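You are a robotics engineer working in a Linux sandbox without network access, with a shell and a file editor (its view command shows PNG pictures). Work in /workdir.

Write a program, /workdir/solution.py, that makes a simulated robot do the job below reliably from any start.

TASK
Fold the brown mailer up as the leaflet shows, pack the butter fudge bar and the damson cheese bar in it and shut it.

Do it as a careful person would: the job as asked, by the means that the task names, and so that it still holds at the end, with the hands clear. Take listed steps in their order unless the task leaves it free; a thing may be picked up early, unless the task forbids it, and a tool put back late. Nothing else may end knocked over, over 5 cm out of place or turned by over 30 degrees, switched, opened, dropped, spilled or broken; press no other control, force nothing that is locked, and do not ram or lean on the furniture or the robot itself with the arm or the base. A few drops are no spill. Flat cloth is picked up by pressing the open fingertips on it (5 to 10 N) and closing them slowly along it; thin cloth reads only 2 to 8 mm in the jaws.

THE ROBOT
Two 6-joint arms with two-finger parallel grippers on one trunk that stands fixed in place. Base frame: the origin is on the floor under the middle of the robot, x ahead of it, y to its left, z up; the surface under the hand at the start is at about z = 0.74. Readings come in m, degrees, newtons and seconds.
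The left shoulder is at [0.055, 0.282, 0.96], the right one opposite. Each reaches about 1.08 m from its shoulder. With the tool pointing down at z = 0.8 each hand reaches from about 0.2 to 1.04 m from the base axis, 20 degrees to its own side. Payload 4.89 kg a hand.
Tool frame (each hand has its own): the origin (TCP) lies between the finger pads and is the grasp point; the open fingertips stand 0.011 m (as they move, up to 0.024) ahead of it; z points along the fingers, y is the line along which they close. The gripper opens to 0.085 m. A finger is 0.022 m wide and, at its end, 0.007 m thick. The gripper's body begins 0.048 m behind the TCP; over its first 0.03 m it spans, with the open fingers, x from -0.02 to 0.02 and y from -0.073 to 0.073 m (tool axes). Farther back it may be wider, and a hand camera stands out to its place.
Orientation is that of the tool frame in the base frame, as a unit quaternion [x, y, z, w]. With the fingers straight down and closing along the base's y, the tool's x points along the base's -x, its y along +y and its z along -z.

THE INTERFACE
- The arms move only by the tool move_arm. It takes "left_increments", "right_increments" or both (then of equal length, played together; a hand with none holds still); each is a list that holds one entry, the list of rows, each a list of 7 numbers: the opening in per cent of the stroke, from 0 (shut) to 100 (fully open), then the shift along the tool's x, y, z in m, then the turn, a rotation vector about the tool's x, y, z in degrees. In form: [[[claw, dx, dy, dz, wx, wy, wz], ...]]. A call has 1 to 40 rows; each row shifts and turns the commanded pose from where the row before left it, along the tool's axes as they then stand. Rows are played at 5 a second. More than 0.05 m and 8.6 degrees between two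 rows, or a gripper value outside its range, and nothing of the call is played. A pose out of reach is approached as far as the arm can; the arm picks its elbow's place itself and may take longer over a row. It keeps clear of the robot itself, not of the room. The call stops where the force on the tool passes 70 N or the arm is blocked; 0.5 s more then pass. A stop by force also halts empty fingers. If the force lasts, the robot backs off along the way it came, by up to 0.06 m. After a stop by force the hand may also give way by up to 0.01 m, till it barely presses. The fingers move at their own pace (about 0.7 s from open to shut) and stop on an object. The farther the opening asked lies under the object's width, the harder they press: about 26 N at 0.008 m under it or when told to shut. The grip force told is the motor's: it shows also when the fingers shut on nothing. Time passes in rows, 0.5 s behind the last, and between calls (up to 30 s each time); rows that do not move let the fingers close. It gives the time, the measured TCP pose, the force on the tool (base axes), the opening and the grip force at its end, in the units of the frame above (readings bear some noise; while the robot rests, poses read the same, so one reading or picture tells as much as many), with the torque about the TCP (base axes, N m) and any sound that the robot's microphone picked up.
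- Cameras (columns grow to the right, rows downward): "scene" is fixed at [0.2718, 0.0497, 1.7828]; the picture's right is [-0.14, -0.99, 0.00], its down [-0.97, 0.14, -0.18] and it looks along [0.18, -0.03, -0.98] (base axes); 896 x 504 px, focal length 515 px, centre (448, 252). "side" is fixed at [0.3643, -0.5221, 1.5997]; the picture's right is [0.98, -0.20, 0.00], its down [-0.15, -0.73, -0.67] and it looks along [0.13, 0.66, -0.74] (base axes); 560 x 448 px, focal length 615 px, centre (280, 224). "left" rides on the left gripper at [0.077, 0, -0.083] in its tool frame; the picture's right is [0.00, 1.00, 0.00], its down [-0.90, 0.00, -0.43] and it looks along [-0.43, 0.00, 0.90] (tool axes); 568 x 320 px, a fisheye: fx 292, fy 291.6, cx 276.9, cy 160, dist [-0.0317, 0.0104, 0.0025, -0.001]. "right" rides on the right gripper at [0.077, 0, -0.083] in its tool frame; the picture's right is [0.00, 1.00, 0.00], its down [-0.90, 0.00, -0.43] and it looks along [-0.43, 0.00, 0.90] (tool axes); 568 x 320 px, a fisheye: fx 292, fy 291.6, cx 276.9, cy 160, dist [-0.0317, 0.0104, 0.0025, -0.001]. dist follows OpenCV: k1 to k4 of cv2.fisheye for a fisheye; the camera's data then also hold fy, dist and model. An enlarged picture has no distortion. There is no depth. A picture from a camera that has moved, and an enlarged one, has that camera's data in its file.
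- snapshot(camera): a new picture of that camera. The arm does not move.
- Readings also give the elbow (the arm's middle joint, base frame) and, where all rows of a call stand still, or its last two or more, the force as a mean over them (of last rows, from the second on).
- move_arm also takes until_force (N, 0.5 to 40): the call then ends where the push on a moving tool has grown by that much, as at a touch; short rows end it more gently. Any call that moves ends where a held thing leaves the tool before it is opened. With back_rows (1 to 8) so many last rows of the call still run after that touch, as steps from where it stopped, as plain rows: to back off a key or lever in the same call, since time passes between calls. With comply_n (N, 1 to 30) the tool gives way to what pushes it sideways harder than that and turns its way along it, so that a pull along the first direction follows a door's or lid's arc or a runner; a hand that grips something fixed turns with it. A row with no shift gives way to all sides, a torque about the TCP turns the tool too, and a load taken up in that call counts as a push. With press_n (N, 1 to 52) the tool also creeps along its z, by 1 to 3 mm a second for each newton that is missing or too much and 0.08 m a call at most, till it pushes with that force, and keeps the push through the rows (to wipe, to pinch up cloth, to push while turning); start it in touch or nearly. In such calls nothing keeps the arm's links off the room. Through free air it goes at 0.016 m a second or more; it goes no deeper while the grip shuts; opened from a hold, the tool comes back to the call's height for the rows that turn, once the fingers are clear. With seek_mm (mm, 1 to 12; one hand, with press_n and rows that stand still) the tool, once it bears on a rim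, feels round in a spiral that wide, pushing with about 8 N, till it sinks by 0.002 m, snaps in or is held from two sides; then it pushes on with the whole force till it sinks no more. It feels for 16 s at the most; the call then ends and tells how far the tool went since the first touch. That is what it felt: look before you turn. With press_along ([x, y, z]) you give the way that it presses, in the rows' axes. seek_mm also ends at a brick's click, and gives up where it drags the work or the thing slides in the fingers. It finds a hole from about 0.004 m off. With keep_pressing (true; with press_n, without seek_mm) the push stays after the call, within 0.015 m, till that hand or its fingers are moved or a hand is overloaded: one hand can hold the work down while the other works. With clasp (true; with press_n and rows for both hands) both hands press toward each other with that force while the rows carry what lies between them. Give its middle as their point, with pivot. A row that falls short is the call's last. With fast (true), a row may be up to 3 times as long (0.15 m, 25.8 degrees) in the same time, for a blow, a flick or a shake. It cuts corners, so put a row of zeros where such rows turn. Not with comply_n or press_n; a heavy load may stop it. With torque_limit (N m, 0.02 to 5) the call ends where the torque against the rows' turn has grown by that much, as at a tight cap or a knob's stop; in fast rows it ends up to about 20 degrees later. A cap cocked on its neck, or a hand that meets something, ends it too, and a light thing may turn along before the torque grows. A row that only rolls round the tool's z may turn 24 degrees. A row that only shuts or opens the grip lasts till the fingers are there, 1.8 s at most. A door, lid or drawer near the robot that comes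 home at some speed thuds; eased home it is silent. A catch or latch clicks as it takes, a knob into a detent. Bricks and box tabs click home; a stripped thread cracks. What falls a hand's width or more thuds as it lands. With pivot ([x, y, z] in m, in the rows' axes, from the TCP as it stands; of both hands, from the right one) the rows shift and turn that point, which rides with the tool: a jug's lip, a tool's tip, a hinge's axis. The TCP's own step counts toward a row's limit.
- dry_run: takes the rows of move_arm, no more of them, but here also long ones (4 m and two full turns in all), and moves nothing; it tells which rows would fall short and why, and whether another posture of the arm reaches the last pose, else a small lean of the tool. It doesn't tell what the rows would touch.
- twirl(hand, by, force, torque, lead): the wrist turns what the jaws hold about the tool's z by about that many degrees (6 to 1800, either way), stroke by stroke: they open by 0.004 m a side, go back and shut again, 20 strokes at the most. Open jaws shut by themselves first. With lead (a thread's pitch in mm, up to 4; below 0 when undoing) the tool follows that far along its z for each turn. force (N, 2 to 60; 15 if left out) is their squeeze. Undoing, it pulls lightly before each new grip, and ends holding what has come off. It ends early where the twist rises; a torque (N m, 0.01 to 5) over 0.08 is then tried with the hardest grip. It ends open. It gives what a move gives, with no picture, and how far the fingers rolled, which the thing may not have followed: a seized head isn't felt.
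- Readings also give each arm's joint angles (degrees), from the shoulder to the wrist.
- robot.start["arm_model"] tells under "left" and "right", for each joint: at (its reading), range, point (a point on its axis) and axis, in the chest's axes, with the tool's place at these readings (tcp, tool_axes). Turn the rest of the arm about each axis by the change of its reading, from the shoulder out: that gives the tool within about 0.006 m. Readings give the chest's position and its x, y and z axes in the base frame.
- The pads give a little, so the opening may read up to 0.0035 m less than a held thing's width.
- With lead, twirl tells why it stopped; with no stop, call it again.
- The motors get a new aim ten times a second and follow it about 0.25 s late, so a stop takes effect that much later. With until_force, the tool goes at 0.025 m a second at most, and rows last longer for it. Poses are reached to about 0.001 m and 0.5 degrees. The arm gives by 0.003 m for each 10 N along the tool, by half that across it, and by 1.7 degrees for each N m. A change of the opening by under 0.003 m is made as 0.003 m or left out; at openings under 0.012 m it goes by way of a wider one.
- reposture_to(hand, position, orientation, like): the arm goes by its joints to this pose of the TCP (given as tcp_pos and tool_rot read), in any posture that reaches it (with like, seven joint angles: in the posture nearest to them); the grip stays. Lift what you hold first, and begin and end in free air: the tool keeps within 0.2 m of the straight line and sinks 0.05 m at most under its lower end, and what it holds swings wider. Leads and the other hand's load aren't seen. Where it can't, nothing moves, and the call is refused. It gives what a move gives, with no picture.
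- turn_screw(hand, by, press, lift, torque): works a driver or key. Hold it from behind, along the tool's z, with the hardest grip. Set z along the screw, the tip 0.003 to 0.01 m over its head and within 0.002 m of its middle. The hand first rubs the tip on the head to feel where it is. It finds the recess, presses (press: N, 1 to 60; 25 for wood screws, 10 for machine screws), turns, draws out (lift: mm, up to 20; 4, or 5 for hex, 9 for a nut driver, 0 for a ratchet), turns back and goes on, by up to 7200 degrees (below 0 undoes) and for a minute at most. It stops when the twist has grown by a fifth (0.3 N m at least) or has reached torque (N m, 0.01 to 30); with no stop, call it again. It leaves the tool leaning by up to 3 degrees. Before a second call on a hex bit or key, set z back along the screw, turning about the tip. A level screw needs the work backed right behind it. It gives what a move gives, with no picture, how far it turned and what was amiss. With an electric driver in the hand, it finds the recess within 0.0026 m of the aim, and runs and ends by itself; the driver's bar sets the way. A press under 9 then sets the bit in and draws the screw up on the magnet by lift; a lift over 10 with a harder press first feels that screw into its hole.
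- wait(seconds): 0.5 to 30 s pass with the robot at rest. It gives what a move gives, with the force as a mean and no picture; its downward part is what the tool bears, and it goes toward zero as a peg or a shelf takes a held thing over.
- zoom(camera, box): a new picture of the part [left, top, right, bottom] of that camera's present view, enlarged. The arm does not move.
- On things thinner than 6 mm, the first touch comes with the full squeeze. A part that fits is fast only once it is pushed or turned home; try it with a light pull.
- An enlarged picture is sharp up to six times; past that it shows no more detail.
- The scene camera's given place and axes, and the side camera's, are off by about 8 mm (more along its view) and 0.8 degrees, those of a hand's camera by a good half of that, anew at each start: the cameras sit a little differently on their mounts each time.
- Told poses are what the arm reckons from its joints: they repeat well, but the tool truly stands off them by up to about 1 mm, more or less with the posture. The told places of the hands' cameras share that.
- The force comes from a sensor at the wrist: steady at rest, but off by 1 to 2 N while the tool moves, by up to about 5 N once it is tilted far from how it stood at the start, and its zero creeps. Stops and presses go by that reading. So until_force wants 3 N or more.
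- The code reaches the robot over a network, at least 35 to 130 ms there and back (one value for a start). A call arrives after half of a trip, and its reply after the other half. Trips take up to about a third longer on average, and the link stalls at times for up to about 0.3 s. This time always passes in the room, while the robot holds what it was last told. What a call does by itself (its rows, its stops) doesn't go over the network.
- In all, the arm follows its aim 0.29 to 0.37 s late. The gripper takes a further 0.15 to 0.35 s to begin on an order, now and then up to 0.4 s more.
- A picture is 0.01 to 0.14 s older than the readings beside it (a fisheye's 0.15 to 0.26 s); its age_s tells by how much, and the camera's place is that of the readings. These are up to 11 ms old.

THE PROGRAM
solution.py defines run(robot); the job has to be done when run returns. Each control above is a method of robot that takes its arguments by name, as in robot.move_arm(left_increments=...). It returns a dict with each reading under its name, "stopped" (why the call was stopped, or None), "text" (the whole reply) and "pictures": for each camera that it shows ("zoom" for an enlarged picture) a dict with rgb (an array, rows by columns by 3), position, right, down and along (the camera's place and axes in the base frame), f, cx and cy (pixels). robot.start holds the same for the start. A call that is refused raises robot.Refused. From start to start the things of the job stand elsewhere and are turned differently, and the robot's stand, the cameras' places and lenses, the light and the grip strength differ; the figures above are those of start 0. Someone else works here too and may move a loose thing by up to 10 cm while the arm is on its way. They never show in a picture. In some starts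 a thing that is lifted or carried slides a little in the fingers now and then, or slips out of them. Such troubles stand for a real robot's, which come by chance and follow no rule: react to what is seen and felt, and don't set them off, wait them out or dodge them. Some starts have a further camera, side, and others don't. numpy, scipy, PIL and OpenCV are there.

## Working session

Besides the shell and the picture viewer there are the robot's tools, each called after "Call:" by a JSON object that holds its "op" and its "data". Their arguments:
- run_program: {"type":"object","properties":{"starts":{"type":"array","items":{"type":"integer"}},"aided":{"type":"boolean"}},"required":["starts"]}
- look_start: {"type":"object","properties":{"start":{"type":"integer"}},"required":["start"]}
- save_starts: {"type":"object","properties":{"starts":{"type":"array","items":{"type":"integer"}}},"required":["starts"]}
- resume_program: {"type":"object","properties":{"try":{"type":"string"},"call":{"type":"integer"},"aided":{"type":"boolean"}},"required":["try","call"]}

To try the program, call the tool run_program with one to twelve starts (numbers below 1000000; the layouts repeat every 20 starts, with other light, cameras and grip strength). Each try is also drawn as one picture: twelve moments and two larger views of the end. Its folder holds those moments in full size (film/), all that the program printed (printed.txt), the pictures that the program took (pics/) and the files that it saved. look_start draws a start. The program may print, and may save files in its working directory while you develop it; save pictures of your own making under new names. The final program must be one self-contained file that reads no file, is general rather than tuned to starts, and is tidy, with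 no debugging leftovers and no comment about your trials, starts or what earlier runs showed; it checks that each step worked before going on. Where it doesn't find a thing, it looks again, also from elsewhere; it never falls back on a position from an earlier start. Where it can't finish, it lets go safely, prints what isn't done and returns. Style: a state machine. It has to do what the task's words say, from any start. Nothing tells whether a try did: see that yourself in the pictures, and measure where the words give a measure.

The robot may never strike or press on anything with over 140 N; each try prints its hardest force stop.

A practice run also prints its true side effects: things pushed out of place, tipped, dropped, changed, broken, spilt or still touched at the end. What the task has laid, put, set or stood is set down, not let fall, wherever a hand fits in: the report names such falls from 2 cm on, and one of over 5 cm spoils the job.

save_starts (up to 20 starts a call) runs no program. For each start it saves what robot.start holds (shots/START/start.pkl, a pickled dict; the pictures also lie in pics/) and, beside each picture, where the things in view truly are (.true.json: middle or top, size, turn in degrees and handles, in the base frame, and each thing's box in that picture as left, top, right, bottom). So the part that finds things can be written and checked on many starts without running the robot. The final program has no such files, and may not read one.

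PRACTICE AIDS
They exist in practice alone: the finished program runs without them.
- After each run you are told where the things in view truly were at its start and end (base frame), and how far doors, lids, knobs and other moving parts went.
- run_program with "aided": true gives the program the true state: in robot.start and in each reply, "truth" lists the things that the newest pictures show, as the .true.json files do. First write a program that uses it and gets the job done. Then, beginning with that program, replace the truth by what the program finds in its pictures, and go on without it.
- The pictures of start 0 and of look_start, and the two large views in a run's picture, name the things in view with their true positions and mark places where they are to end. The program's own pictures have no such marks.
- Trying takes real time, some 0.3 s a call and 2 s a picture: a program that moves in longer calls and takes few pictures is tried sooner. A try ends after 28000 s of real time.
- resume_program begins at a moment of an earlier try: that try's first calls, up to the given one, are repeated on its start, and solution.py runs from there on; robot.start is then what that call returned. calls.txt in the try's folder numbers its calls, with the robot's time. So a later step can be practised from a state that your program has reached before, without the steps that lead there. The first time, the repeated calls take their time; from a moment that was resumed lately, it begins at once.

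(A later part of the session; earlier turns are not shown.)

Call:
{"op": "run_program", "data": {"starts": [300,301,302,303,304,305,306,307,308,309,310,311], "aided": false}}

```text
start 300: the program ran to its end; ended at 613 s after 318 calls; force stops 0; side effects: none; picture: runs/045_start300/film.png
truly, at the start (base frame, m): brown mailer middle [0.357, -0.067, 0.741], turned -67.0 degrees; butter fudge bar middle [0.534, 0.316, 0.75], turned -70.0 degrees; brown mailer inside top [0.361, -0.065, 0.743], turned -67.0 degrees; damson cheese bar middle [0.535, -0.232, 0.75], turned -42.0 degrees; brown mailer right inner wall middle [0.435, -0.251, 0.741], turned to 0.0 degrees (shut 90.0, open 0.0); leaflet middle [0.848, -0.105, 0.873], turned -92.0 degrees; brown mailer tuck flap middle [0.607, 0.038, 0.741], turned to -0.0 degrees (shut 90.0, open 0.0); brown mailer left lid wing middle [0.486, 0.103, 0.741], turned to 0.0 degrees (shut 90.0, open 0.0); brown mailer right back ear middle [0.486, -0.139, 0.741], turned to 0.0 degrees (shut 90.0, open 0.0); brown mailer right wall top middle [0.421, -0.218, 0.741], turned to 0.0 degrees (shut 90.0, open 0.0); brown mailer right lid wing middle [0.568, -0.094, 0.741], turned to 0.0 degrees (shut 90.0, open 0.0); brown mailer right outer wall middle [0.407, -0.184, 0.741], turned to -0.0 degrees (shut 90.0, open 0.0); brown mailer lid middle [0.527, 0.004, 0.741], turned to -0.0 degrees (shut 90.0, open 0.0)
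truly, at the end (base frame, m): brown mailer middle [0.413, -0.05, 0.741], turned -88.0 degrees; butter fudge bar middle [0.412, -0.002, 0.753], turned 3.0 degrees; brown mailer inside top [0.417, -0.05, 0.743], turned -88.0 degrees; damson cheese bar middle [0.415, -0.067, 0.753], turned 2.0 degrees; brown mailer right wall top middle [0.416, -0.141, 0.808], turned to 93.2 degrees (shut 90.0, open 0.0); brown mailer left wall top middle [0.41, 0.04, 0.809], turned to 87.1 degrees (shut 90.0, open 0.0); brown mailer right outer wall middle [0.416, -0.144, 0.775], turned to 89.6 degrees (shut 90.0, open 0.0); brown mailer left outer wall middle [0.41, 0.043, 0.775], turned to 89.6 degrees (shut 90.0, open 0.0); brown mailer right lid wing middle [0.416, -0.132, 0.782], turned to 91.7 degrees (shut 90.0, open 0.0); brown mailer right front ear middle [0.383, -0.142, 0.774], turned to 89.5 degrees (shut 90.0, open 0.0); brown mailer left lid wing middle [0.411, 0.031, 0.782], turned to 91.2 degrees (shut 90.0, open 0.0); brown mailer right inner wall middle [0.416, -0.137, 0.775], turned to 86.2 degrees (shut 90.0, open 0.0); brown mailer left front ear middle [0.377, 0.039, 0.774], turned to 89.5 degrees (shut 90.0, open 0.0); brown mailer left inner wall middle [0.41, 0.036, 0.776], turned to 92.3 degrees (shut 90.0, open 0.0); brown mailer right back ear middle [0.448, -0.139, 0.773], turned to 89.5 degrees (shut 90.0, open 0.0); brown mailer left back ear middle [0.442, 0.041, 0.773], turned to 89.5 degrees (shut 90.0, open 0.0)
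truly, parts that move: brown mailer right inner wall turns from 90 (shut) to 0 (open) degrees: 0 at the start, 0 to 129.7 on the way, 86.2 at the end; brown mailer tuck flap turns from 90 (shut) to 0 (open) degrees: -0 at the start, -43 to 111.6 on the way, 89.6 at the end; brown mailer left lid wing turns from 90 (shut) to 0 (open) degrees: 0 at the start, 0 to 168.2 on the way, 91.2 at the end; brown mailer right back ear turns from 90 (shut) to 0 (open) degrees: 0 at the start, -60.7 to 158.8 on the way, 89.5 at the end; brown mailer right wall top turns from 90 (shut) to 0 (open) degrees: 0 at the start, -0.7 to 94.5 on the way, 93.2 at the end; brown mailer right lid wing turns from 90 (shut) to 0 (open) degrees: 0 at the start, 0 to 168.6 on the way, 91.7 at the end; brown mailer right outer wall turns from 90 (shut) to 0 (open) degrees: -0 at the start, -0 to 90.5 on the way, 89.6 at the end; brown mailer lid turns from 90 (shut) to 0 (open) degrees: -0 at the start, -1.7 to 90.1 on the way, 90.1 at the end
The mailer is folded, packed and shut.

start 301: the program ran to its end; ended at 744 s after 385 calls; force stops 1, the hardest at 70 N; side effects: none; picture: runs/045_start301/film.png
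truly, at the start (base frame, m): brown mailer middle [0.595, 0.088, 0.741], turned -145.0 degrees; butter fudge bar middle [0.604, 0.395, 0.75], turned -153.0 degrees; brown mailer inside top [0.597, 0.085, 0.743], turned -145.0 degrees; damson cheese bar middle [0.647, -0.319, 0.75], turned -32.0 degrees; brown mailer right lid wing middle [0.614, -0.123, 0.741], turned to 0.0 degrees (shut 90.0, open 0.0); brown mailer front wall middle [0.542, 0.164, 0.741], turned to 0.0 degrees (shut 90.0, open 0.0); brown mailer right back ear middle [0.553, -0.053, 0.741], turned to 0.0 degrees (shut 90.0, open 0.0); brown mailer left front ear middle [0.637, 0.23, 0.741], turned to -0.0 degrees (shut 90.0, open 0.0); brown mailer right inner wall middle [0.432, -0.027, 0.741], turned to 0.0 degrees (shut 90.0, open 0.0); brown mailer right front ear middle [0.447, 0.095, 0.741], turned to -0.0 degrees (shut 90.0, open 0.0); brown mailer right wall top middle [0.461, -0.006, 0.741], turned to 0.0 degrees (shut 90.0, open 0.0); brown mailer right outer wall middle [0.491, 0.015, 0.741], turned to -0.0 degrees (shut 90.0, open 0.0); brown mailer lid middle [0.701, -0.061, 0.741], turned to -0.0 degrees (shut 90.0, open 0.0); brown mailer tuck flap middle [0.752, -0.132, 0.741], turned to -0.0 degrees (shut 90.0, open 0.0); brown mailer left outer wall middle [0.699, 0.162, 0.741], turned to -0.0 degrees (shut 90.0, open 0.0); brown mailer back wall middle [0.649, 0.013, 0.741], turned to -0.0 degrees (shut 90.0, open 0.0)
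truly, at the end (base frame, m): brown mailer middle [0.479, -0.054, 0.741], turned -90.0 degrees; butter fudge bar middle [0.482, -0.005, 0.753], turned -179.0 degrees; brown mailer inside top [0.483, -0.054, 0.743], turned -90.0 degrees; damson cheese bar middle [0.479, -0.071, 0.753], turned 0.0 degrees; brown mailer right wall top middle [0.479, -0.144, 0.808], turned to 91.2 degrees (shut 90.0, open 0.0); brown mailer left wall top middle [0.478, 0.036, 0.809], turned to 90.2 degrees (shut 90.0, open 0.0); brown mailer right outer wall middle [0.479, -0.148, 0.775], turned to 89.6 degrees (shut 90.0, open 0.0); brown mailer left outer wall middle [0.478, 0.039, 0.775], turned to 89.6 degrees (shut 90.0, open 0.0); brown mailer right lid wing middle [0.48, -0.136, 0.782], turned to 91.1 degrees (shut 90.0, open 0.0); brown mailer right front ear middle [0.446, -0.144, 0.774], turned to 89.5 degrees (shut 90.0, open 0.0); brown mailer right inner wall middle [0.479, -0.141, 0.775], turned to 88.1 degrees (shut 90.0, open 0.0); brown mailer left lid wing middle [0.479, 0.027, 0.782], turned to 91.1 degrees (shut 90.0, open 0.0); brown mailer left front ear middle [0.445, 0.036, 0.774], turned to 89.5 degrees (shut 90.0, open 0.0); brown mailer left inner wall middle [0.478, 0.032, 0.775], turned to 89.1 degrees (shut 90.0, open 0.0); brown mailer right back ear middle [0.511, -0.144, 0.773], turned to 89.5 degrees (shut 90.0, open 0.0); brown mailer left back ear middle [0.51, 0.036, 0.773], turned to 89.5 degrees (shut 90.0, open 0.0)
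truly, parts that move: brown mailer right lid wing turns from 90 (shut) to 0 (open) degrees: 0 at the start, 0 to 167.9 on the way, 91.1 at the end; brown mailer front wall turns from 90 (shut) to 0 (open) degrees: 0 at the start, 0 to 160.3 on the way, 89.3 at the end; brown mailer right back ear turns from 90 (shut) to 0 (open) degrees: 0 at the start, -63.6 to 158.1 on the way, 89.5 at the end; brown mailer left front ear turns from 90 (shut) to 0 (open) degrees: -0 at the start, -66.2 to 156.8 on the way, 89.5 at the end; brown mailer right inner wall turns from 90 (shut) to 0 (open) degrees: 0 at the start, 0 to 129.9 on the way, 88.1 at the end; brown mailer right front ear turns from 90 (shut) to 0 (open) degrees: -0 at the start, -66.2 to 157.5 on the way, 89.5 at the end; brown mailer right wall top turns from 90 (shut) to 0 (open) degrees: 0 at the start, -0.5 to 93 on the way, 91.2 at the end; brown mailer right outer wall turns from 90 (shut) to 0 (open) degrees: -0 at the start, -0 to 90.5 on the way, 89.6 at the end
Could not pack the butter fudge bar: the butter fudge bar slipped.
Could not pack the butter fudge bar: the butter fudge bar slipped.
The mailer is folded, packed and shut.

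start 302: the program ran to its end; ended at 668 s after 327 calls; force stops 0; side effects: none; picture: runs/045_start302/film.png
truly, at the start (base frame, m): brown mailer middle [0.499, -0.126, 0.741], turned 66.0 degrees; butter fudge bar middle [0.57, 0.188, 0.75], turned -156.0 degrees; brown mailer inside top [0.495, -0.125, 0.743], turned 66.0 degrees; damson cheese bar middle [0.634, -0.382, 0.75], turned -32.0 degrees; brown mailer right inner wall middle [0.58, 0.057, 0.741], turned to 0.0 degrees (shut 90.0, open 0.0); brown mailer right wall top middle [0.566, 0.023, 0.741], turned to 0.0 degrees (shut 90.0, open 0.0); brown mailer right outer wall middle [0.551, -0.01, 0.741], turned to -0.0 degrees (shut 90.0, open 0.0); brown mailer right back ear middle [0.463, 0.017, 0.741], turned to 0.0 degrees (shut 90.0, open 0.0); brown mailer right front ear middle [0.63, -0.057, 0.741], turned to -0.0 degrees (shut 90.0, open 0.0); brown mailer left front ear middle [0.535, -0.27, 0.741], turned to -0.0 degrees (shut 90.0, open 0.0); brown mailer right lid wing middle [0.375, 0.046, 0.741], turned to 0.0 degrees (shut 90.0, open 0.0); brown mailer left inner wall middle [0.418, -0.309, 0.741], turned to 0.0 degrees (shut 90.0, open 0.0); leaflet middle [0.885, -0.096, 0.873], turned -88.0 degrees; brown mailer left wall top middle [0.433, -0.276, 0.741], turned to 0.0 degrees (shut 90.0, open 0.0); brown mailer left outer wall middle [0.448, -0.242, 0.741], turned to -0.0 degrees (shut 90.0, open 0.0); brown mailer front wall middle [0.583, -0.164, 0.741], turned to 0.0 degrees (shut 90.0, open 0.0)
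truly, at the end (base frame, m): brown mailer middle [0.446, -0.029, 0.741], turned -87.0 degrees; butter fudge bar middle [0.445, 0.019, 0.753], turned -176.0 degrees; brown mailer inside top [0.45, -0.029, 0.743], turned -87.0 degrees; damson cheese bar middle [0.448, -0.047, 0.753], turned 2.0 degrees; brown mailer left wall top middle [0.441, 0.061, 0.809], turned to 84.7 degrees (shut 90.0, open 0.0); brown mailer right wall top middle [0.45, -0.12, 0.808], turned to 93.4 degrees (shut 90.0, open 0.0); brown mailer left outer wall middle [0.441, 0.064, 0.775], turned to 89.6 degrees (shut 90.0, open 0.0); brown mailer right outer wall middle [0.45, -0.123, 0.775], turned to 89.6 degrees (shut 90.0, open 0.0); brown mailer right lid wing middle [0.45, -0.111, 0.782], turned to 90.7 degrees (shut 90.0, open 0.0); brown mailer left lid wing middle [0.443, 0.052, 0.782], turned to 91.0 degrees (shut 90.0, open 0.0); brown mailer left front ear middle [0.409, 0.059, 0.774], turned to 89.5 degrees (shut 90.0, open 0.0); brown mailer right front ear middle [0.417, -0.121, 0.774], turned to 89.5 degrees (shut 90.0, open 0.0); brown mailer left inner wall middle [0.442, 0.057, 0.776], turned to 94.6 degrees (shut 90.0, open 0.0); brown mailer right inner wall middle [0.45, -0.116, 0.775], turned to 85.9 degrees (shut 90.0, open 0.0); brown mailer left back ear middle [0.474, 0.062, 0.773], turned to 89.5 degrees (shut 90.0, open 0.0); brown mailer right back ear middle [0.482, -0.118, 0.773], turned to 89.5 degrees (shut 90.0, open 0.0)
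truly, parts that move: brown mailer right inner wall turns from 90 (shut) to 0 (open) degrees: 0 at the start, 0 to 131 on the way, 85.9 at the end; brown mailer right wall top turns from 90 (shut) to 0 (open) degrees: 0 at the start, -1 to 94.5 on the way, 93.4 at the end; brown mailer right outer wall turns from 90 (shut) to 0 (open) degrees: -0 at the start, -0 to 90.5 on the way, 89.6 at the end; brown mailer right back ear turns from 90 (shut) to 0 (open) degrees: 0 at the start, -68.7 to 158.1 on the way, 89.5 at the end; brown mailer right front ear turns from 90 (shut) to 0 (open) degrees: -0 at the start, -68.6 to 158.8 on the way, 89.5 at the end; brown mailer left front ear turns from 90 (shut) to 0 (open) degrees: -0 at the start, -68.6 to 158 on the way, 89.5 at the end; brown mailer right lid wing turns from 90 (shut) to 0 (open) degrees: 0 at the start, 0 to 166.7 on the way, 90.7 at the end; brown mailer left inner wall turns from 90 (shut) to 0 (open) degrees: 0 at the start, 0 to 124.9 on the way, 94.6 at the end
The mailer is folded, packed and shut.

start 303: the program ran to its end; ended at 612 s after 310 calls; force stops 0; side effects: none; picture: runs/045_start303/film.png
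truly, at the start (base frame, m): brown mailer middle [0.488, 0.071, 0.741], turned -86.0 degrees; butter fudge bar middle [0.469, 0.395, 0.75], turned 154.0 degrees; brown mailer inside top [0.492, 0.071, 0.743], turned -86.0 degrees; damson cheese bar middle [0.508, -0.238, 0.75], turned 163.0 degrees; brown mailer right inner wall middle [0.5, -0.129, 0.741], turned to 0.0 degrees (shut 90.0, open 0.0); brown mailer right back ear middle [0.586, -0.04, 0.741], turned to 0.0 degrees (shut 90.0, open 0.0); brown mailer right lid wing middle [0.678, -0.025, 0.741], turned to 0.0 degrees (shut 90.0, open 0.0); brown mailer right wall top middle [0.498, -0.093, 0.741], turned to 0.0 degrees (shut 90.0, open 0.0); brown mailer left lid wing middle [0.665, 0.189, 0.741], turned to 0.0 degrees (shut 90.0, open 0.0); brown mailer right outer wall middle [0.495, -0.056, 0.741], turned to -0.0 degrees (shut 90.0, open 0.0); brown mailer left back ear middle [0.571, 0.192, 0.741], turned to 0.0 degrees (shut 90.0, open 0.0); brown mailer left inner wall middle [0.475, 0.271, 0.741], turned to 0.0 degrees (shut 90.0, open 0.0); brown mailer left wall top middle [0.477, 0.234, 0.741], turned to 0.0 degrees (shut 90.0, open 0.0); leaflet middle [0.899, 0.043, 0.873], turned -90.0 degrees; brown mailer left outer wall middle [0.48, 0.198, 0.741], turned to -0.0 degrees (shut 90.0, open 0.0); brown mailer lid middle [0.671, 0.082, 0.741], turned to -0.0 degrees (shut 90.0, open 0.0)
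truly, at the end (base frame, m): brown mailer middle [0.463, -0.029, 0.741], turned -89.0 degrees; butter fudge bar middle [0.461, 0.019, 0.753], turned -178.0 degrees; brown mailer inside top [0.467, -0.029, 0.743], turned -89.0 degrees; damson cheese bar middle [0.466, -0.047, 0.753], turned -179.0 degrees; brown mailer left wall top middle [0.461, 0.062, 0.809], turned to 87.8 degrees (shut 90.0, open 0.0); brown mailer right wall top middle [0.464, -0.119, 0.808], turned to 92.6 degrees (shut 90.0, open 0.0); brown mailer left outer wall middle [0.461, 0.065, 0.775], turned to 89.6 degrees (shut 90.0, open 0.0); brown mailer right outer wall middle [0.465, -0.122, 0.775], turned to 89.6 degrees (shut 90.0, open 0.0); brown mailer right lid wing middle [0.465, -0.111, 0.781], turned to 89.1 degrees (shut 90.0, open 0.0); brown mailer left lid wing middle [0.462, 0.053, 0.781], turned to 91.2 degrees (shut 90.0, open 0.0); brown mailer right front ear middle [0.431, -0.119, 0.774], turned to 89.5 degrees (shut 90.0, open 0.0); brown mailer left front ear middle [0.428, 0.061, 0.774], turned to 89.5 degrees (shut 90.0, open 0.0); brown mailer left inner wall middle [0.461, 0.058, 0.776], turned to 91.6 degrees (shut 90.0, open 0.0); brown mailer right inner wall middle [0.464, -0.115, 0.775], turned to 86.7 degrees (shut 90.0, open 0.0); brown mailer left back ear middle [0.493, 0.062, 0.773], turned to 89.5 degrees (shut 90.0, open 0.0); brown mailer right back ear middle [0.497, -0.118, 0.773], turned to 89.5 degrees (shut 90.0, open 0.0)
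truly, parts that move: brown mailer right inner wall turns from 90 (shut) to 0 (open) degrees: 0 at the start, 0 to 131.4 on the way, 86.7 at the end; brown mailer right back ear turns from 90 (shut) to 0 (open) degrees: 0 at the start, -65.3 to 156.4 on the way, 89.5 at the end; brown mailer right lid wing turns from 90 (shut) to 0 (open) degrees: 0 at the start, 0 to 165.5 on the way, 89.1 at the end; brown mailer right wall top turns from 90 (shut) to 0 (open) degrees: 0 at the start, -0.4 to 93.6 on the way, 92.6 at the end; brown mailer left lid wing turns from 90 (shut) to 0 (open) degrees: 0 at the start, 0 to 168.2 on the way, 91.2 at the end; brown mailer right outer wall turns from 90 (shut) to 0 (open) degrees: -0 at the start, -0.1 to 90.5 on the way, 89.6 at the end; brown mailer left back ear turns from 90 (shut) to 0 (open) degrees: 0 at the start, -65.3 to 161.4 on the way, 89.5 at the end; brown mailer left inner wall turns from 90 (shut) to 0 (open) degrees: 0 at the start, 0 to 127.8 on the way, 91.6 at the end
The mailer is folded, packed and shut.

start 304: the program ran to its end; ended at 611 s after 302 calls; force stops 0; side effects: none; picture: runs/045_start304/film.png
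truly, at the start (base frame, m): brown mailer middle [0.612, 0.04, 0.741], turned -141.0 degrees; butter fudge bar middle [0.597, 0.352, 0.75], turned 96.0 degrees; brown mailer inside top [0.615, 0.037, 0.743], turned -141.0 degrees; damson cheese bar middle [0.657, -0.334, 0.75], turned -142.0 degrees; brown mailer right lid wing middle [0.646, -0.17, 0.741], turned to 0.0 degrees (shut 90.0, open 0.0); brown mailer right back ear middle [0.58, -0.104, 0.741], turned to 0.0 degrees (shut 90.0, open 0.0); brown mailer lid middle [0.728, -0.102, 0.741], turned to -0.0 degrees (shut 90.0, open 0.0); brown mailer tuck flap middle [0.784, -0.169, 0.741], turned to -0.0 degrees (shut 90.0, open 0.0); brown mailer back wall middle [0.671, -0.031, 0.741], turned to -0.0 degrees (shut 90.0, open 0.0); brown mailer left front ear middle [0.644, 0.185, 0.741], turned to -0.0 degrees (shut 90.0, open 0.0); brown mailer left inner wall middle [0.767, 0.167, 0.741], turned to 0.0 degrees (shut 90.0, open 0.0); brown mailer right outer wall middle [0.514, -0.04, 0.741], turned to -0.0 degrees (shut 90.0, open 0.0); brown mailer right wall top middle [0.485, -0.064, 0.741], turned to 0.0 degrees (shut 90.0, open 0.0); brown mailer right inner wall middle [0.457, -0.087, 0.741], turned to 0.0 degrees (shut 90.0, open 0.0); brown mailer left wall top middle [0.739, 0.144, 0.741], turned to 0.0 degrees (shut 90.0, open 0.0); brown mailer left lid wing middle [0.811, -0.034, 0.741], turned to 0.0 degrees (shut 90.0, open 0.0)
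truly, at the end (base frame, m): brown mailer middle [0.492, -0.028, 0.741], turned -90.0 degrees; butter fudge bar middle [0.493, 0.02, 0.753], turned -179.0 degrees; brown mailer inside top [0.496, -0.028, 0.743], turned -90.0 degrees; damson cheese bar middle [0.495, -0.045, 0.753], turned 180.0 degrees; brown mailer left wall top middle [0.492, 0.062, 0.809], turned to 87.2 degrees (shut 90.0, open 0.0); brown mailer right wall top middle [0.491, -0.118, 0.808], turned to 92.0 degrees (shut 90.0, open 0.0); brown mailer left outer wall middle [0.492, 0.066, 0.775], turned to 89.6 degrees (shut 90.0, open 0.0); brown mailer right outer wall middle [0.491, -0.121, 0.775], turned to 89.6 degrees (shut 90.0, open 0.0); brown mailer left lid wing middle [0.493, 0.054, 0.781], turned to 90.6 degrees (shut 90.0, open 0.0); brown mailer left front ear middle [0.459, 0.062, 0.774], turned to 89.5 degrees (shut 90.0, open 0.0); brown mailer left inner wall middle [0.492, 0.059, 0.776], turned to 92.2 degrees (shut 90.0, open 0.0); brown mailer right lid wing middle [0.492, -0.109, 0.781], turned to 90.6 degrees (shut 90.0, open 0.0); brown mailer right front ear middle [0.458, -0.118, 0.774], turned to 89.5 degrees (shut 90.0, open 0.0); brown mailer right inner wall middle [0.491, -0.114, 0.775], turned to 87.4 degrees (shut 90.0, open 0.0); brown mailer left back ear middle [0.524, 0.062, 0.773], turned to 89.5 degrees (shut 90.0, open 0.0); brown mailer right back ear middle [0.523, -0.118, 0.773], turned to 89.5 degrees (shut 90.0, open 0.0)
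truly, parts that move: brown mailer right lid wing turns from 90 (shut) to 0 (open) degrees: 0 at the start, 0 to 166.6 on the way, 90.6 at the end; brown mailer right back ear turns from 90 (shut) to 0 (open) degrees: 0 at the start, -62.3 to 157 on the way, 89.5 at the end; brown mailer lid turns from 90 (shut) to 0 (open) degrees: -0 at the start, -1.2 to 91.1 on the way, 91.1 at the end; brown mailer tuck flap turns from 90 (shut) to 0 (open) degrees: -0 at the start, -42.2 to 110.2 on the way, 88.5 at the end; brown mailer back wall turns from 90 (shut) to 0 (open) degrees: -0 at the start, -0 to 159.4 on the way, 91 at the end; brown mailer left front ear turns from 90 (shut) to 0 (open) degrees: -0 at the start, -62.6 to 157.3 on the way, 89.5 at the end; brown mailer left inner wall turns from 90 (shut) to 0 (open) degrees: 0 at the start, 0 to 126.2 on the way, 92.2 at the end; brown mailer right outer wall turns from 90 (shut) to 0 (open) degrees: -0 at the start, -0.1 to 90.5 on the way, 89.6 at the end
The mailer is folded, packed and shut.

start 305: the program ran to its end; ended at 188 s after 156 calls; force stops 0; side effects: none; picture: runs/045_start305/film.png
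truly, at the start (base frame, m): brown mailer middle [0.59, 0.139, 0.741], turned -103.0 degrees; butter fudge bar middle [0.734, 0.371, 0.75], turned 165.0 degrees; brown mailer inside top [0.594, 0.138, 0.743], turned -103.0 degrees; damson cheese bar middle [0.732, -0.195, 0.75], turned 179.0 degrees; brown mailer left wall top middle [0.626, 0.299, 0.741], turned to 0.0 degrees (shut 90.0, open 0.0); brown mailer left inner wall middle [0.634, 0.334, 0.741], turned to 0.0 degrees (shut 90.0, open 0.0); brown mailer left outer wall middle [0.618, 0.263, 0.741], turned to -0.0 degrees (shut 90.0, open 0.0); brown mailer left front ear middle [0.527, 0.272, 0.741], turned to -0.0 degrees (shut 90.0, open 0.0); brown mailer right back ear middle [0.654, 0.006, 0.741], turned to 0.0 degrees (shut 90.0, open 0.0); brown mailer right lid wing middle [0.747, -0.005, 0.741], turned to 0.0 degrees (shut 90.0, open 0.0); brown mailer right inner wall middle [0.547, -0.056, 0.741], turned to 0.0 degrees (shut 90.0, open 0.0); brown mailer right wall top middle [0.555, -0.021, 0.741], turned to 0.0 degrees (shut 90.0, open 0.0); brown mailer left back ear middle [0.705, 0.233, 0.741], turned to 0.0 degrees (shut 90.0, open 0.0); brown mailer right outer wall middle [0.563, 0.015, 0.741], turned to -0.0 degrees (shut 90.0, open 0.0); brown mailer front wall middle [0.5, 0.159, 0.741], turned to 0.0 degrees (shut 90.0, open 0.0); brown mailer lid middle [0.77, 0.099, 0.741], turned to -0.0 degrees (shut 90.0, open 0.0)
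truly, at the end (base frame, m): brown mailer middle [0.59, 0.139, 0.742], turned -103.0 degrees; butter fudge bar middle [0.699, 0.447, 0.75], turned 165.0 degrees; brown mailer inside top [0.594, 0.138, 0.743], turned -103.0 degrees; damson cheese bar middle [0.732, -0.195, 0.75], turned 179.0 degrees; brown mailer left wall top middle [0.626, 0.299, 0.742], turned to -0.0 degrees (shut 90.0, open 0.0); brown mailer left inner wall middle [0.634, 0.334, 0.742], turned to -0.0 degrees (shut 90.0, open 0.0); brown mailer left outer wall middle [0.618, 0.263, 0.742], turned to 0.0 degrees (shut 90.0, open 0.0); brown mailer right lid wing middle [0.747, -0.006, 0.741], turned to 0.0 degrees (shut 90.0, open 0.0); brown mailer left front ear middle [0.527, 0.272, 0.742], turned to 0.0 degrees (shut 90.0, open 0.0); brown mailer right back ear middle [0.654, 0.005, 0.742], turned to 0.0 degrees (shut 90.0, open 0.0); brown mailer right inner wall middle [0.547, -0.057, 0.741], turned to 0.0 degrees (shut 90.0, open 0.0); brown mailer right wall top middle [0.555, -0.021, 0.742], turned to 0.0 degrees (shut 90.0, open 0.0); brown mailer left back ear middle [0.705, 0.232, 0.742], turned to 0.0 degrees (shut 90.0, open 0.0); brown mailer right outer wall middle [0.563, 0.015, 0.742], turned to -0.0 degrees (shut 90.0, open 0.0); brown mailer front wall middle [0.5, 0.159, 0.742], turned to 0.0 degrees (shut 90.0, open 0.0); brown mailer back wall middle [0.681, 0.118, 0.742], turned to -0.0 degrees (shut 90.0, open 0.0)
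truly, parts that move: brown mailer left wall top turns from 90 (shut) to 0 (open) degrees: 0 at the start, 0 to 0 on the way, -0 at the end; brown mailer left inner wall turns from 90 (shut) to 0 (open) degrees: 0 at the start, 0 to 0 on the way, -0 at the end; brown mailer left outer wall turns from 90 (shut) to 0 (open) degrees: -0 at the start, -0 to -0 on the way, 0 at the end; brown mailer left front ear turns from 90 (shut) to 0 (open) degrees: -0 at the start, -0 to -0 on the way, 0 at the end; brown mailer right back ear turns from 90 (shut) to 0 (open) degrees: 0 at the start, 0 to 0 on the way, 0 at the end; brown mailer right lid wing turns from 90 (shut) to 0 (open) degrees: 0 at the start, 0 to 0 on the way, 0 at the end; brown mailer right inner wall turns from 90 (shut) to 0 (open) degrees: 0 at the start, 0 to 0 on the way, 0 at the end; brown mailer right wall top turns from 90 (shut) to 0 (open) degrees: 0 at the start, 0 to 0 on the way, 0 at the end
Could not lay the blank out: the damson cheese bar is not where it was seen.
Could not lay the blank out: the damson cheese bar is not where it was seen.
Could not lay the blank out: the damson cheese bar is not where it was seen.
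Could not lay the blank out: the damson cheese bar is not where it was seen.
Could not lay the blank out: the damson cheese bar is not where it was seen.
Not done: lay the blank out; raise the front wall; raise the back wall; crease the back wall; crease the front wall; fold the right ears in; fold the left ears in; square the walls; raise the left wall; lock the left wall; raise the right wall; lock the right wall; pack the butter fudge bar; pack the damson cheese bar; fold the tuck flap; fold the lid's right wing; fold the lid's left wing; shut the lid.

start 306: the program ran to its end; ended at 645 s after 315 calls; force stops 0; side effects: none; picture: runs/045_start306/film.png
truly, at the start (base frame, m): brown mailer middle [0.554, -0.071, 0.741], turned -118.0 degrees; butter fudge bar middle [0.709, 0.405, 0.75], turned -54.0 degrees; brown mailer inside top [0.557, -0.073, 0.743], turned -118.0 degrees; damson cheese bar middle [0.829, -0.315, 0.75], turned -175.0 degrees; brown mailer right lid wing middle [0.665, -0.253, 0.741], turned to 0.0 degrees (shut 90.0, open 0.0); brown mailer left inner wall middle [0.648, 0.105, 0.741], turned to 0.0 degrees (shut 90.0, open 0.0); brown mailer left wall top middle [0.631, 0.073, 0.741], turned to 0.0 degrees (shut 90.0, open 0.0); brown mailer left front ear middle [0.528, 0.074, 0.741], turned to -0.0 degrees (shut 90.0, open 0.0); brown mailer right back ear middle [0.579, -0.217, 0.741], turned to 0.0 degrees (shut 90.0, open 0.0); brown mailer left outer wall middle [0.614, 0.04, 0.741], turned to -0.0 degrees (shut 90.0, open 0.0); brown mailer tuck flap middle [0.792, -0.199, 0.741], turned to -0.0 degrees (shut 90.0, open 0.0); brown mailer lid middle [0.716, -0.158, 0.741], turned to -0.0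 degrees (shut 90.0, open 0.0); brown mailer right inner wall middle [0.459, -0.248, 0.741], turned to 0.0 degrees (shut 90.0, open 0.0); brown mailer left back ear middle [0.689, -0.012, 0.741], turned to 0.0 degrees (shut 90.0, open 0.0); brown mailer right wall top middle [0.476, -0.216, 0.741], turned to -0.0 degrees (shut 90.0, open 0.0); brown mailer back wall middle [0.636, -0.115, 0.741], turned to -0.0 degrees (shut 90.0, open 0.0)
truly, at the end (base frame, m): brown mailer middle [0.514, -0.036, 0.741], turned -92.0 degrees; butter fudge bar middle [0.517, 0.011, 0.753], turned 0.0 degrees; brown mailer inside top [0.518, -0.037, 0.743], turned -92.0 degrees; brown mailer left wall top middle [0.516, 0.054, 0.808], turned to 91.7 degrees (shut 90.0, open 0.0); brown mailer right wall top middle [0.511, -0.127, 0.808], turned to 92.0 degrees (shut 90.0, open 0.0); brown mailer left outer wall middle [0.516, 0.057, 0.775], turned to 89.6 degrees (shut 90.0, open 0.0); brown mailer right outer wall middle [0.511, -0.13, 0.775], turned to 89.6 degrees (shut 90.0, open 0.0); brown mailer left lid wing middle [0.517, 0.045, 0.781], turned to 91.4 degrees (shut 90.0, open 0.0); brown mailer left front ear middle [0.483, 0.055, 0.774], turned to 89.5 degrees (shut 90.0, open 0.0); brown mailer left inner wall middle [0.516, 0.05, 0.775], turned to 87.7 degrees (shut 90.0, open 0.0); brown mailer right lid wing middle [0.512, -0.118, 0.781], turned to 92.1 degrees (shut 90.0, open 0.0); brown mailer right front ear middle [0.478, -0.126, 0.774], turned to 89.5 degrees (shut 90.0, open 0.0); brown mailer right inner wall middle [0.511, -0.123, 0.775], turned to 87.4 degrees (shut 90.0, open 0.0); brown mailer left back ear middle [0.548, 0.053, 0.773], turned to 89.5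 degrees (shut 90.0, open 0.0); brown mailer right back ear middle [0.543, -0.127, 0.773], turned to 89.5 degrees (shut 90.0, open 0.0); brown mailer lid middle [0.514, -0.036, 0.806], turned to 91.0 degrees (shut 90.0, open 0.0)
truly, parts that move: brown mailer right lid wing turns from 90 (shut) to 0 (open) degrees: 0 at the start, 0 to 168.9 on the way, 92.1 at the end; brown mailer left inner wall turns from 90 (shut) to 0 (open) degrees: 0 at the start, 0 to 126.4 on the way, 87.7 at the end; brown mailer left wall top turns from 90 (shut) to 0 (open) degrees: 0 at the start, -1.1 to 92.9 on the way, 91.7 at the end; brown mailer left front ear turns from 90 (shut) to 0 (open) degrees: -0 at the start, -65.4 to 157.4 on the way, 89.5 at the end; brown mailer right back ear turns from 90 (shut) to 0 (open) degrees: 0 at the start, -63.1 to 157.4 on the way, 89.5 at the end; brown mailer left outer wall turns from 90 (shut) to 0 (open) degrees: -0 at the start, -2.2 to 90.4 on the way, 89.6 at the end; brown mailer tuck flap turns from 90 (shut) to 0 (open) degrees: -0 at the start, -41.7 to 113.4 on the way, 88.6 at the end; brown mailer lid turns from 90 (shut) to 0 (open) degrees: -0 at the start, -0.8 to 91 on the way, 91 at the end
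The mailer is folded, packed and shut.

start 307: the program ran to its end; ended at 683 s after 345 calls; force stops 0; side effects: none; picture: runs/045_start307/film.png
truly, at the start (base frame, m): brown mailer middle [0.508, 0.041, 0.741], turned -87.0 degrees; butter fudge bar middle [0.593, 0.296, 0.75], turned -8.0 degrees; brown mailer inside top [0.512, 0.042, 0.743], turned -87.0 degrees; damson cheese bar middle [0.649, -0.237, 0.75], turned -26.0 degrees; brown mailer right wall top middle [0.517, -0.122, 0.741], turned to 0.0 degrees (shut 90.0, open 0.0); brown mailer right inner wall middle [0.519, -0.158, 0.741], turned to 0.0 degrees (shut 90.0, open 0.0); brown mailer right outer wall middle [0.515, -0.085, 0.741], turned to -0.0 degrees (shut 90.0, open 0.0); brown mailer right back ear middle [0.606, -0.07, 0.741], turned to 0.0 degrees (shut 90.0, open 0.0); brown mailer left inner wall middle [0.497, 0.241, 0.741], turned to 0.0 degrees (shut 90.0, open 0.0); brown mailer right front ear middle [0.424, -0.08, 0.741], turned to -0.0 degrees (shut 90.0, open 0.0); brown mailer left wall top middle [0.499, 0.205, 0.741], turned to 0.0 degrees (shut 90.0, open 0.0); brown mailer left back ear middle [0.593, 0.163, 0.741], turned to 0.0 degrees (shut 90.0, open 0.0); brown mailer right lid wing middle [0.698, -0.055, 0.741], turned to 0.0 degrees (shut 90.0, open 0.0); brown mailer left lid wing middle [0.686, 0.158, 0.741], turned to 0.0 degrees (shut 90.0, open 0.0); brown mailer left outer wall middle [0.501, 0.168, 0.741], turned to -0.0 degrees (shut 90.0, open 0.0); brown mailer back wall middle [0.601, 0.047, 0.741], turned to -0.0 degrees (shut 90.0, open 0.0)
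truly, at the end (base frame, m): brown mailer middle [0.499, 0.002, 0.741], turned -89.0 degrees; butter fudge bar middle [0.499, 0.052, 0.753], turned 1.0 degrees; brown mailer inside top [0.503, 0.002, 0.743], turned -89.0 degrees; damson cheese bar middle [0.501, -0.017, 0.753], turned 0.0 degrees; brown mailer left wall top middle [0.498, 0.092, 0.809], turned to 89.6 degrees (shut 90.0, open 0.0); brown mailer right wall top middle [0.5, -0.088, 0.808], turned to 92.5 degrees (shut 90.0, open 0.0); brown mailer left outer wall middle [0.498, 0.096, 0.775], turned to 89.6 degrees (shut 90.0, open 0.0); brown mailer right outer wall middle [0.5, -0.091, 0.775], turned to 89.6 degrees (shut 90.0, open 0.0); brown mailer left lid wing middle [0.499, 0.084, 0.782], turned to 91.4 degrees (shut 90.0, open 0.0); brown mailer left front ear middle [0.465, 0.092, 0.774], turned to 89.5 degrees (shut 90.0, open 0.0); brown mailer left inner wall middle [0.498, 0.089, 0.776], turned to 89.8 degrees (shut 90.0, open 0.0); brown mailer right lid wing middle [0.5, -0.08, 0.782], turned to 89.9 degrees (shut 90.0, open 0.0); brown mailer right front ear middle [0.467, -0.088, 0.774], turned to 89.5 degrees (shut 90.0, open 0.0); brown mailer left back ear middle [0.53, 0.093, 0.773], turned to 89.5 degrees (shut 90.0, open 0.0); brown mailer right inner wall middle [0.5, -0.084, 0.775], turned to 86.9 degrees (shut 90.0, open 0.0); brown mailer right back ear middle [0.532, -0.088, 0.773], turned to 89.5 degrees (shut 90.0, open 0.0)
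truly, parts that move: brown mailer right wall top turns from 90 (shut) to 0 (open) degrees: 0 at the start, -1 to 93.3 on the way, 92.5 at the end; brown mailer right inner wall turns from 90 (shut) to 0 (open) degrees: 0 at the start, 0 to 129.5 on the way, 86.9 at the end; brown mailer right outer wall turns from 90 (shut) to 0 (open) degrees: -0 at the start, -0.1 to 90.5 on the way, 89.6 at the end; brown mailer right back ear turns from 90 (shut) to 0 (open) degrees: 0 at the start, -66.5 to 158 on the way, 89.5 at the end; brown mailer left inner wall turns from 90 (shut) to 0 (open) degrees: 0 at the start, 0 to 126.1 on the way, 89.8 at the end; brown mailer right front ear turns from 90 (shut) to 0 (open) degrees: -0 at the start, -65.9 to 157.4 on the way, 89.5 at the end; brown mailer left wall top turns from 90 (shut) to 0 (open) degrees: 0 at the start, -0.4 to 92.2 on the way, 89.6 at the end; brown mailer left back ear turns from 90 (shut) to 0 (open) degrees: 0 at the start, -66.5 to 157.2 on the way, 89.5 at the end
The mailer is folded, packed and shut.

start 308: the program ran to its end; ended at 629 s after 307 calls; force stops 0; side effects: none; picture: runs/045_start308/film.png
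truly, at the start (base frame, m): brown mailer middle [0.662, -0.16, 0.741], turned 0.0 degrees; butter fudge bar middle [0.773, 0.239, 0.75], turned 101.0 degrees; brown mailer inside top [0.662, -0.156, 0.743], turned 0.0 degrees; damson cheese bar middle [0.721, -0.452, 0.75], turned -132.0 degrees; brown mailer tuck flap middle [0.66, 0.111, 0.741], turned to -0.0 degrees (shut 90.0, open 0.0); brown mailer left front ear middle [0.546, -0.252, 0.741], turned to -0.0 degrees (shut 90.0, open 0.0); brown mailer lid middle [0.661, 0.024, 0.741], turned to -0.0 degrees (shut 90.0, open 0.0); brown mailer left lid wing middle [0.554, 0.023, 0.741], turned to 0.0 degrees (shut 90.0, open 0.0); brown mailer front wall middle [0.662, -0.252, 0.741], turned to 0.0 degrees (shut 90.0, open 0.0); brown mailer right lid wing middle [0.767, 0.025, 0.741], turned to 0.0 degrees (shut 90.0, open 0.0); brown mailer back wall middle [0.661, -0.067, 0.741], turned to -0.0 degrees (shut 90.0, open 0.0); brown mailer right front ear middle [0.778, -0.25, 0.741], turned to -0.0 degrees (shut 90.0, open 0.0); brown mailer left back ear middle [0.545, -0.069, 0.741], turned to 0.0 degrees (shut 90.0, open 0.0); brown mailer left outer wall middle [0.535, -0.161, 0.741], turned to -0.0 degrees (shut 90.0, open 0.0); brown mailer left wall top middle [0.498, -0.161, 0.741], turned to 0.0 degrees (shut 90.0, open 0.0); brown mailer left inner wall middle [0.462, -0.161, 0.741], turned to 0.0 degrees (shut 90.0, open 0.0)
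truly, at the end (base frame, m): brown mailer middle [0.477, -0.031, 0.741], turned -87.0 degrees; brown mailer inside top [0.481, -0.03, 0.743], turned -87.0 degrees; damson cheese bar middle [0.48, -0.049, 0.753], turned -177.0 degrees; brown mailer left wall top middle [0.471, 0.059, 0.809], turned to 86.2 degrees (shut 90.0, open 0.0); brown mailer right wall top middle [0.482, -0.121, 0.808], turned to 92.1 degrees (shut 90.0, open 0.0); brown mailer left outer wall middle [0.471, 0.063, 0.775], turned to 89.6 degrees (shut 90.0, open 0.0); brown mailer right outer wall middle [0.482, -0.124, 0.775], turned to 89.6 degrees (shut 90.0, open 0.0); brown mailer left lid wing middle [0.472, 0.051, 0.782], turned to 91.1 degrees (shut 90.0, open 0.0); brown mailer left front ear middle [0.438, 0.057, 0.774], turned to 89.5 degrees (shut 90.0, open 0.0); brown mailer left inner wall middle [0.472, 0.056, 0.776], turned to 93.2 degrees (shut 90.0, open 0.0); brown mailer right lid wing middle [0.482, -0.112, 0.782], turned to 91.3 degrees (shut 90.0, open 0.0); brown mailer right front ear middle [0.449, -0.123, 0.774], turned to 89.5 degrees (shut 90.0, open 0.0); brown mailer right inner wall middle [0.481, -0.117, 0.775], turned to 87.2 degrees (shut 90.0, open 0.0); brown mailer left back ear middle [0.503, 0.061, 0.773], turned to 89.5 degrees (shut 90.0, open 0.0); brown mailer right back ear middle [0.514, -0.119, 0.773], turned to 89.5 degrees (shut 90.0, open 0.0); brown mailer lid middle [0.477, -0.031, 0.807], turned to 90.5 degrees (shut 90.0, open 0.0)
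truly, parts that move: brown mailer tuck flap turns from 90 (shut) to 0 (open) degrees: -0 at the start, -41.3 to 110.3 on the way, 89.1 at the end; brown mailer left front ear turns from 90 (shut) to 0 (open) degrees: -0 at the start, -69.2 to 158.6 on the way, 89.5 at the end; brown mailer lid turns from 90 (shut) to 0 (open) degrees: -0 at the start, -1.7 to 90.5 on the way, 90.5 at the end; brown mailer left lid wing turns from 90 (shut) to 0 (open) degrees: 0 at the start, 0 to 167.6 on the way, 91.1 at the end; brown mailer front wall turns from 90 (shut) to 0 (open) degrees: 0 at the start, 0 to 160.9 on the way, 89.3 at the end; brown mailer right lid wing turns from 90 (shut) to 0 (open) degrees: 0 at the start, 0 to 167.4 on the way, 91.3 at the end; brown mailer back wall turns from 90 (shut) to 0 (open) degrees: -0 at the start, -0 to 160.3 on the way, 91.1 at the end; brown mailer right front ear turns from 90 (shut) to 0 (open) degrees: -0 at the start, -69.2 to 157.6 on the way, 89.5 at the end
The mailer is folded, packed and shut.

start 309: the program ran to its end; ended at 627 s after 309 calls; force stops 0; side effects: none; picture: runs/045_start309/film.png
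truly, at the start (base frame, m): brown mailer middle [0.417, 0.019, 0.741], turned -119.0 degrees; butter fudge bar middle [0.572, 0.336, 0.75], turned -73.0 degrees; brown mailer inside top [0.42, 0.017, 0.743], turned -119.0 degrees; damson cheese bar middle [0.422, -0.356, 0.75], turned 172.0 degrees; brown mailer right lid wing middle [0.525, -0.165, 0.741], turned to 0.0 degrees (shut 90.0, open 0.0); brown mailer tuck flap middle [0.653, -0.114, 0.741], turned to -0.0 degrees (shut 90.0, open 0.0); brown mailer lid middle [0.577, -0.071, 0.741], turned to -0.0 degrees (shut 90.0, open 0.0); brown mailer right back ear middle [0.439, -0.128, 0.741], turned to 0.0 degrees (shut 90.0, open 0.0); brown mailer back wall middle [0.498, -0.027, 0.741], turned to -0.0 degrees (shut 90.0, open 0.0); brown mailer left inner wall middle [0.515, 0.193, 0.741], turned to 0.0 degrees (shut 90.0, open 0.0); brown mailer left lid wing middle [0.629, 0.022, 0.741], turned to 0.0 degrees (shut 90.0, open 0.0); brown mailer left wall top middle [0.497, 0.161, 0.741], turned to 0.0 degrees (shut 90.0, open 0.0); brown mailer right outer wall middle [0.355, -0.092, 0.741], turned to -0.0 degrees (shut 90.0, open 0.0); brown mailer right wall top middle [0.336, -0.124, 0.741], turned to 0.0 degrees (shut 90.0, open 0.0); brown mailer right inner wall middle [0.319, -0.156, 0.741], turned to 0.0 degrees (shut 90.0, open 0.0); brown mailer left outer wall middle [0.479, 0.129, 0.741], turned to -0.0 degrees (shut 90.0, open 0.0)
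truly, at the end (base frame, m): brown mailer middle [0.457, -0.028, 0.741], turned -90.0 degrees; butter fudge bar middle [0.459, 0.02, 0.753], turned 0.0 degrees; brown mailer inside top [0.461, -0.028, 0.743], turned -90.0 degrees; damson cheese bar middle [0.46, -0.046, 0.753], turned 179.0 degrees; brown mailer right wall top middle [0.456, -0.118, 0.808], turned to 93.2 degrees (shut 90.0, open 0.0); brown mailer left wall top middle [0.458, 0.062, 0.809], turned to 89.1 degrees (shut 90.0, open 0.0); brown mailer right outer wall middle [0.456, -0.122, 0.775], turned to 89.6 degrees (shut 90.0, open 0.0); brown mailer left outer wall middle [0.458, 0.065, 0.775], turned to 89.6 degrees (shut 90.0, open 0.0); brown mailer right lid wing middle [0.457, -0.11, 0.781], turned to 91.7 degrees (shut 90.0, open 0.0); brown mailer left lid wing middle [0.458, 0.053, 0.781], turned to 90.9 degrees (shut 90.0, open 0.0); brown mailer right front ear middle [0.423, -0.118, 0.774], turned to 89.5 degrees (shut 90.0, open 0.0); brown mailer left front ear middle [0.424, 0.062, 0.774], turned to 89.5 degrees (shut 90.0, open 0.0); brown mailer left inner wall middle [0.457, 0.058, 0.776], turned to 90.3 degrees (shut 90.0, open 0.0); brown mailer right inner wall middle [0.456, -0.115, 0.775], turned to 86.2 degrees (shut 90.0, open 0.0); brown mailer left back ear middle [0.49, 0.062, 0.773], turned to 89.5 degrees (shut 90.0, open 0.0); brown mailer right back ear middle [0.488, -0.119, 0.773], turned to 89.5 degrees (shut 90.0, open 0.0)
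truly, parts that move: brown mailer right lid wing turns from 90 (shut) to 0 (open) degrees: 0 at the start, 0 to 169.5 on the way, 91.7 at the end; brown mailer tuck flap turns from 90 (shut) to 0 (open) degrees: -0 at the start, -41.9 to 111.8 on the way, 88.7 at the end; brown mailer lid turns from 90 (shut) to 0 (open) degrees: -0 at the start, -1.9 to 91 on the way, 91 at the end; brown mailer right back ear turns from 90 (shut) to 0 (open) degrees: 0 at the start, -62.4 to 157.8 on the way, 89.5 at the end; brown mailer back wall turns from 90 (shut) to 0 (open) degrees: -0 at the start, -0 to 159.4 on the way, 91.1 at the end; brown mailer left inner wall turns from 90 (shut) to 0 (open) degrees: 0 at the start, 0 to 127.7 on the way, 90.3 at the end; brown mailer left lid wing turns from 90 (shut) to 0 (open) degrees: 0 at the start, 0 to 167.1 on the way, 90.9 at the end; brown mailer left wall top turns from 90 (shut) to 0 (open) degrees: 0 at the start, -0.5 to 90.1 on the way, 89.1 at the end
The mailer is folded, packed and shut.

start 310: the program ran to its end; ended at 648 s after 312 calls; force stops 0; side effects: none; picture: runs/045_start310/film.png
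truly, at the start (base frame, m): brown mailer middle [0.51, 0.044, 0.741], turned -99.0 degrees; butter fudge bar middle [0.757, 0.374, 0.75], turned 60.0 degrees; brown mailer inside top [0.514, 0.043, 0.743], turned -99.0 degrees; damson cheese bar middle [0.569, -0.247, 0.75], turned -131.0 degrees; brown mailer left inner wall middle [0.541, 0.241, 0.741], turned to 0.0 degrees (shut 90.0, open 0.0); brown mailer right inner wall middle [0.478, -0.154, 0.741], turned to 0.0 degrees (shut 90.0, open 0.0); brown mailer left back ear middle [0.618, 0.144, 0.741], turned to 0.0 degrees (shut 90.0, open 0.0); brown mailer right wall top middle [0.484, -0.118, 0.741], turned to 0.0 degrees (shut 90.0, open 0.0); brown mailer left lid wing middle [0.708, 0.121, 0.741], turned to 0.0 degrees (shut 90.0, open 0.0); brown mailer left wall top middle [0.535, 0.205, 0.741], turned to 0.0 degrees (shut 90.0, open 0.0); brown mailer right outer wall middle [0.49, -0.082, 0.741], turned to -0.0 degrees (shut 90.0, open 0.0); brown mailer right back ear middle [0.582, -0.085, 0.741], turned to 0.0 degrees (shut 90.0, open 0.0); brown mailer left outer wall middle [0.529, 0.169, 0.741], turned to -0.0 degrees (shut 90.0, open 0.0); brown mailer right front ear middle [0.402, -0.057, 0.741], turned to -0.0 degrees (shut 90.0, open 0.0); brown mailer right lid wing middle [0.675, -0.091, 0.741], turned to 0.0 degrees (shut 90.0, open 0.0); brown mailer left front ear middle [0.438, 0.173, 0.741], turned to -0.0 degrees (shut 90.0, open 0.0)
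truly, at the end (base frame, m): brown mailer middle [0.478, -0.032, 0.741], turned -89.0 degrees; butter fudge bar middle [0.478, 0.016, 0.753], turned 2.0 degrees; brown mailer inside top [0.482, -0.032, 0.743], turned -89.0 degrees; damson cheese bar middle [0.48, -0.05, 0.753], turned -178.0 degrees; brown mailer left wall top middle [0.476, 0.058, 0.808], turned to 90.7 degrees (shut 90.0, open 0.0); brown mailer right wall top middle [0.48, -0.123, 0.808], turned to 93.1 degrees (shut 90.0, open 0.0); brown mailer left outer wall middle [0.476, 0.061, 0.775], turned to 89.6 degrees (shut 90.0, open 0.0); brown mailer right outer wall middle [0.48, -0.126, 0.775], turned to 89.6 degrees (shut 90.0, open 0.0); brown mailer left lid wing middle [0.476, 0.049, 0.783], turned to 92.4 degrees (shut 90.0, open 0.0); brown mailer right lid wing middle [0.48, -0.113, 0.783], turned to 92.3 degrees (shut 90.0, open 0.0); brown mailer left front ear middle [0.443, 0.057, 0.774], turned to 89.5 degrees (shut 90.0, open 0.0); brown mailer left inner wall middle [0.476, 0.054, 0.775], turned to 88.7 degrees (shut 90.0, open 0.0); brown mailer right front ear middle [0.447, -0.123, 0.774], turned to 89.5 degrees (shut 90.0, open 0.0); brown mailer right inner wall middle [0.48, -0.119, 0.775], turned to 86.3 degrees (shut 90.0, open 0.0); brown mailer left back ear middle [0.508, 0.058, 0.773], turned to 89.5 degrees (shut 90.0, open 0.0); brown mailer right back ear middle [0.512, -0.122, 0.773], turned to 89.5 degrees (shut 90.0, open 0.0)
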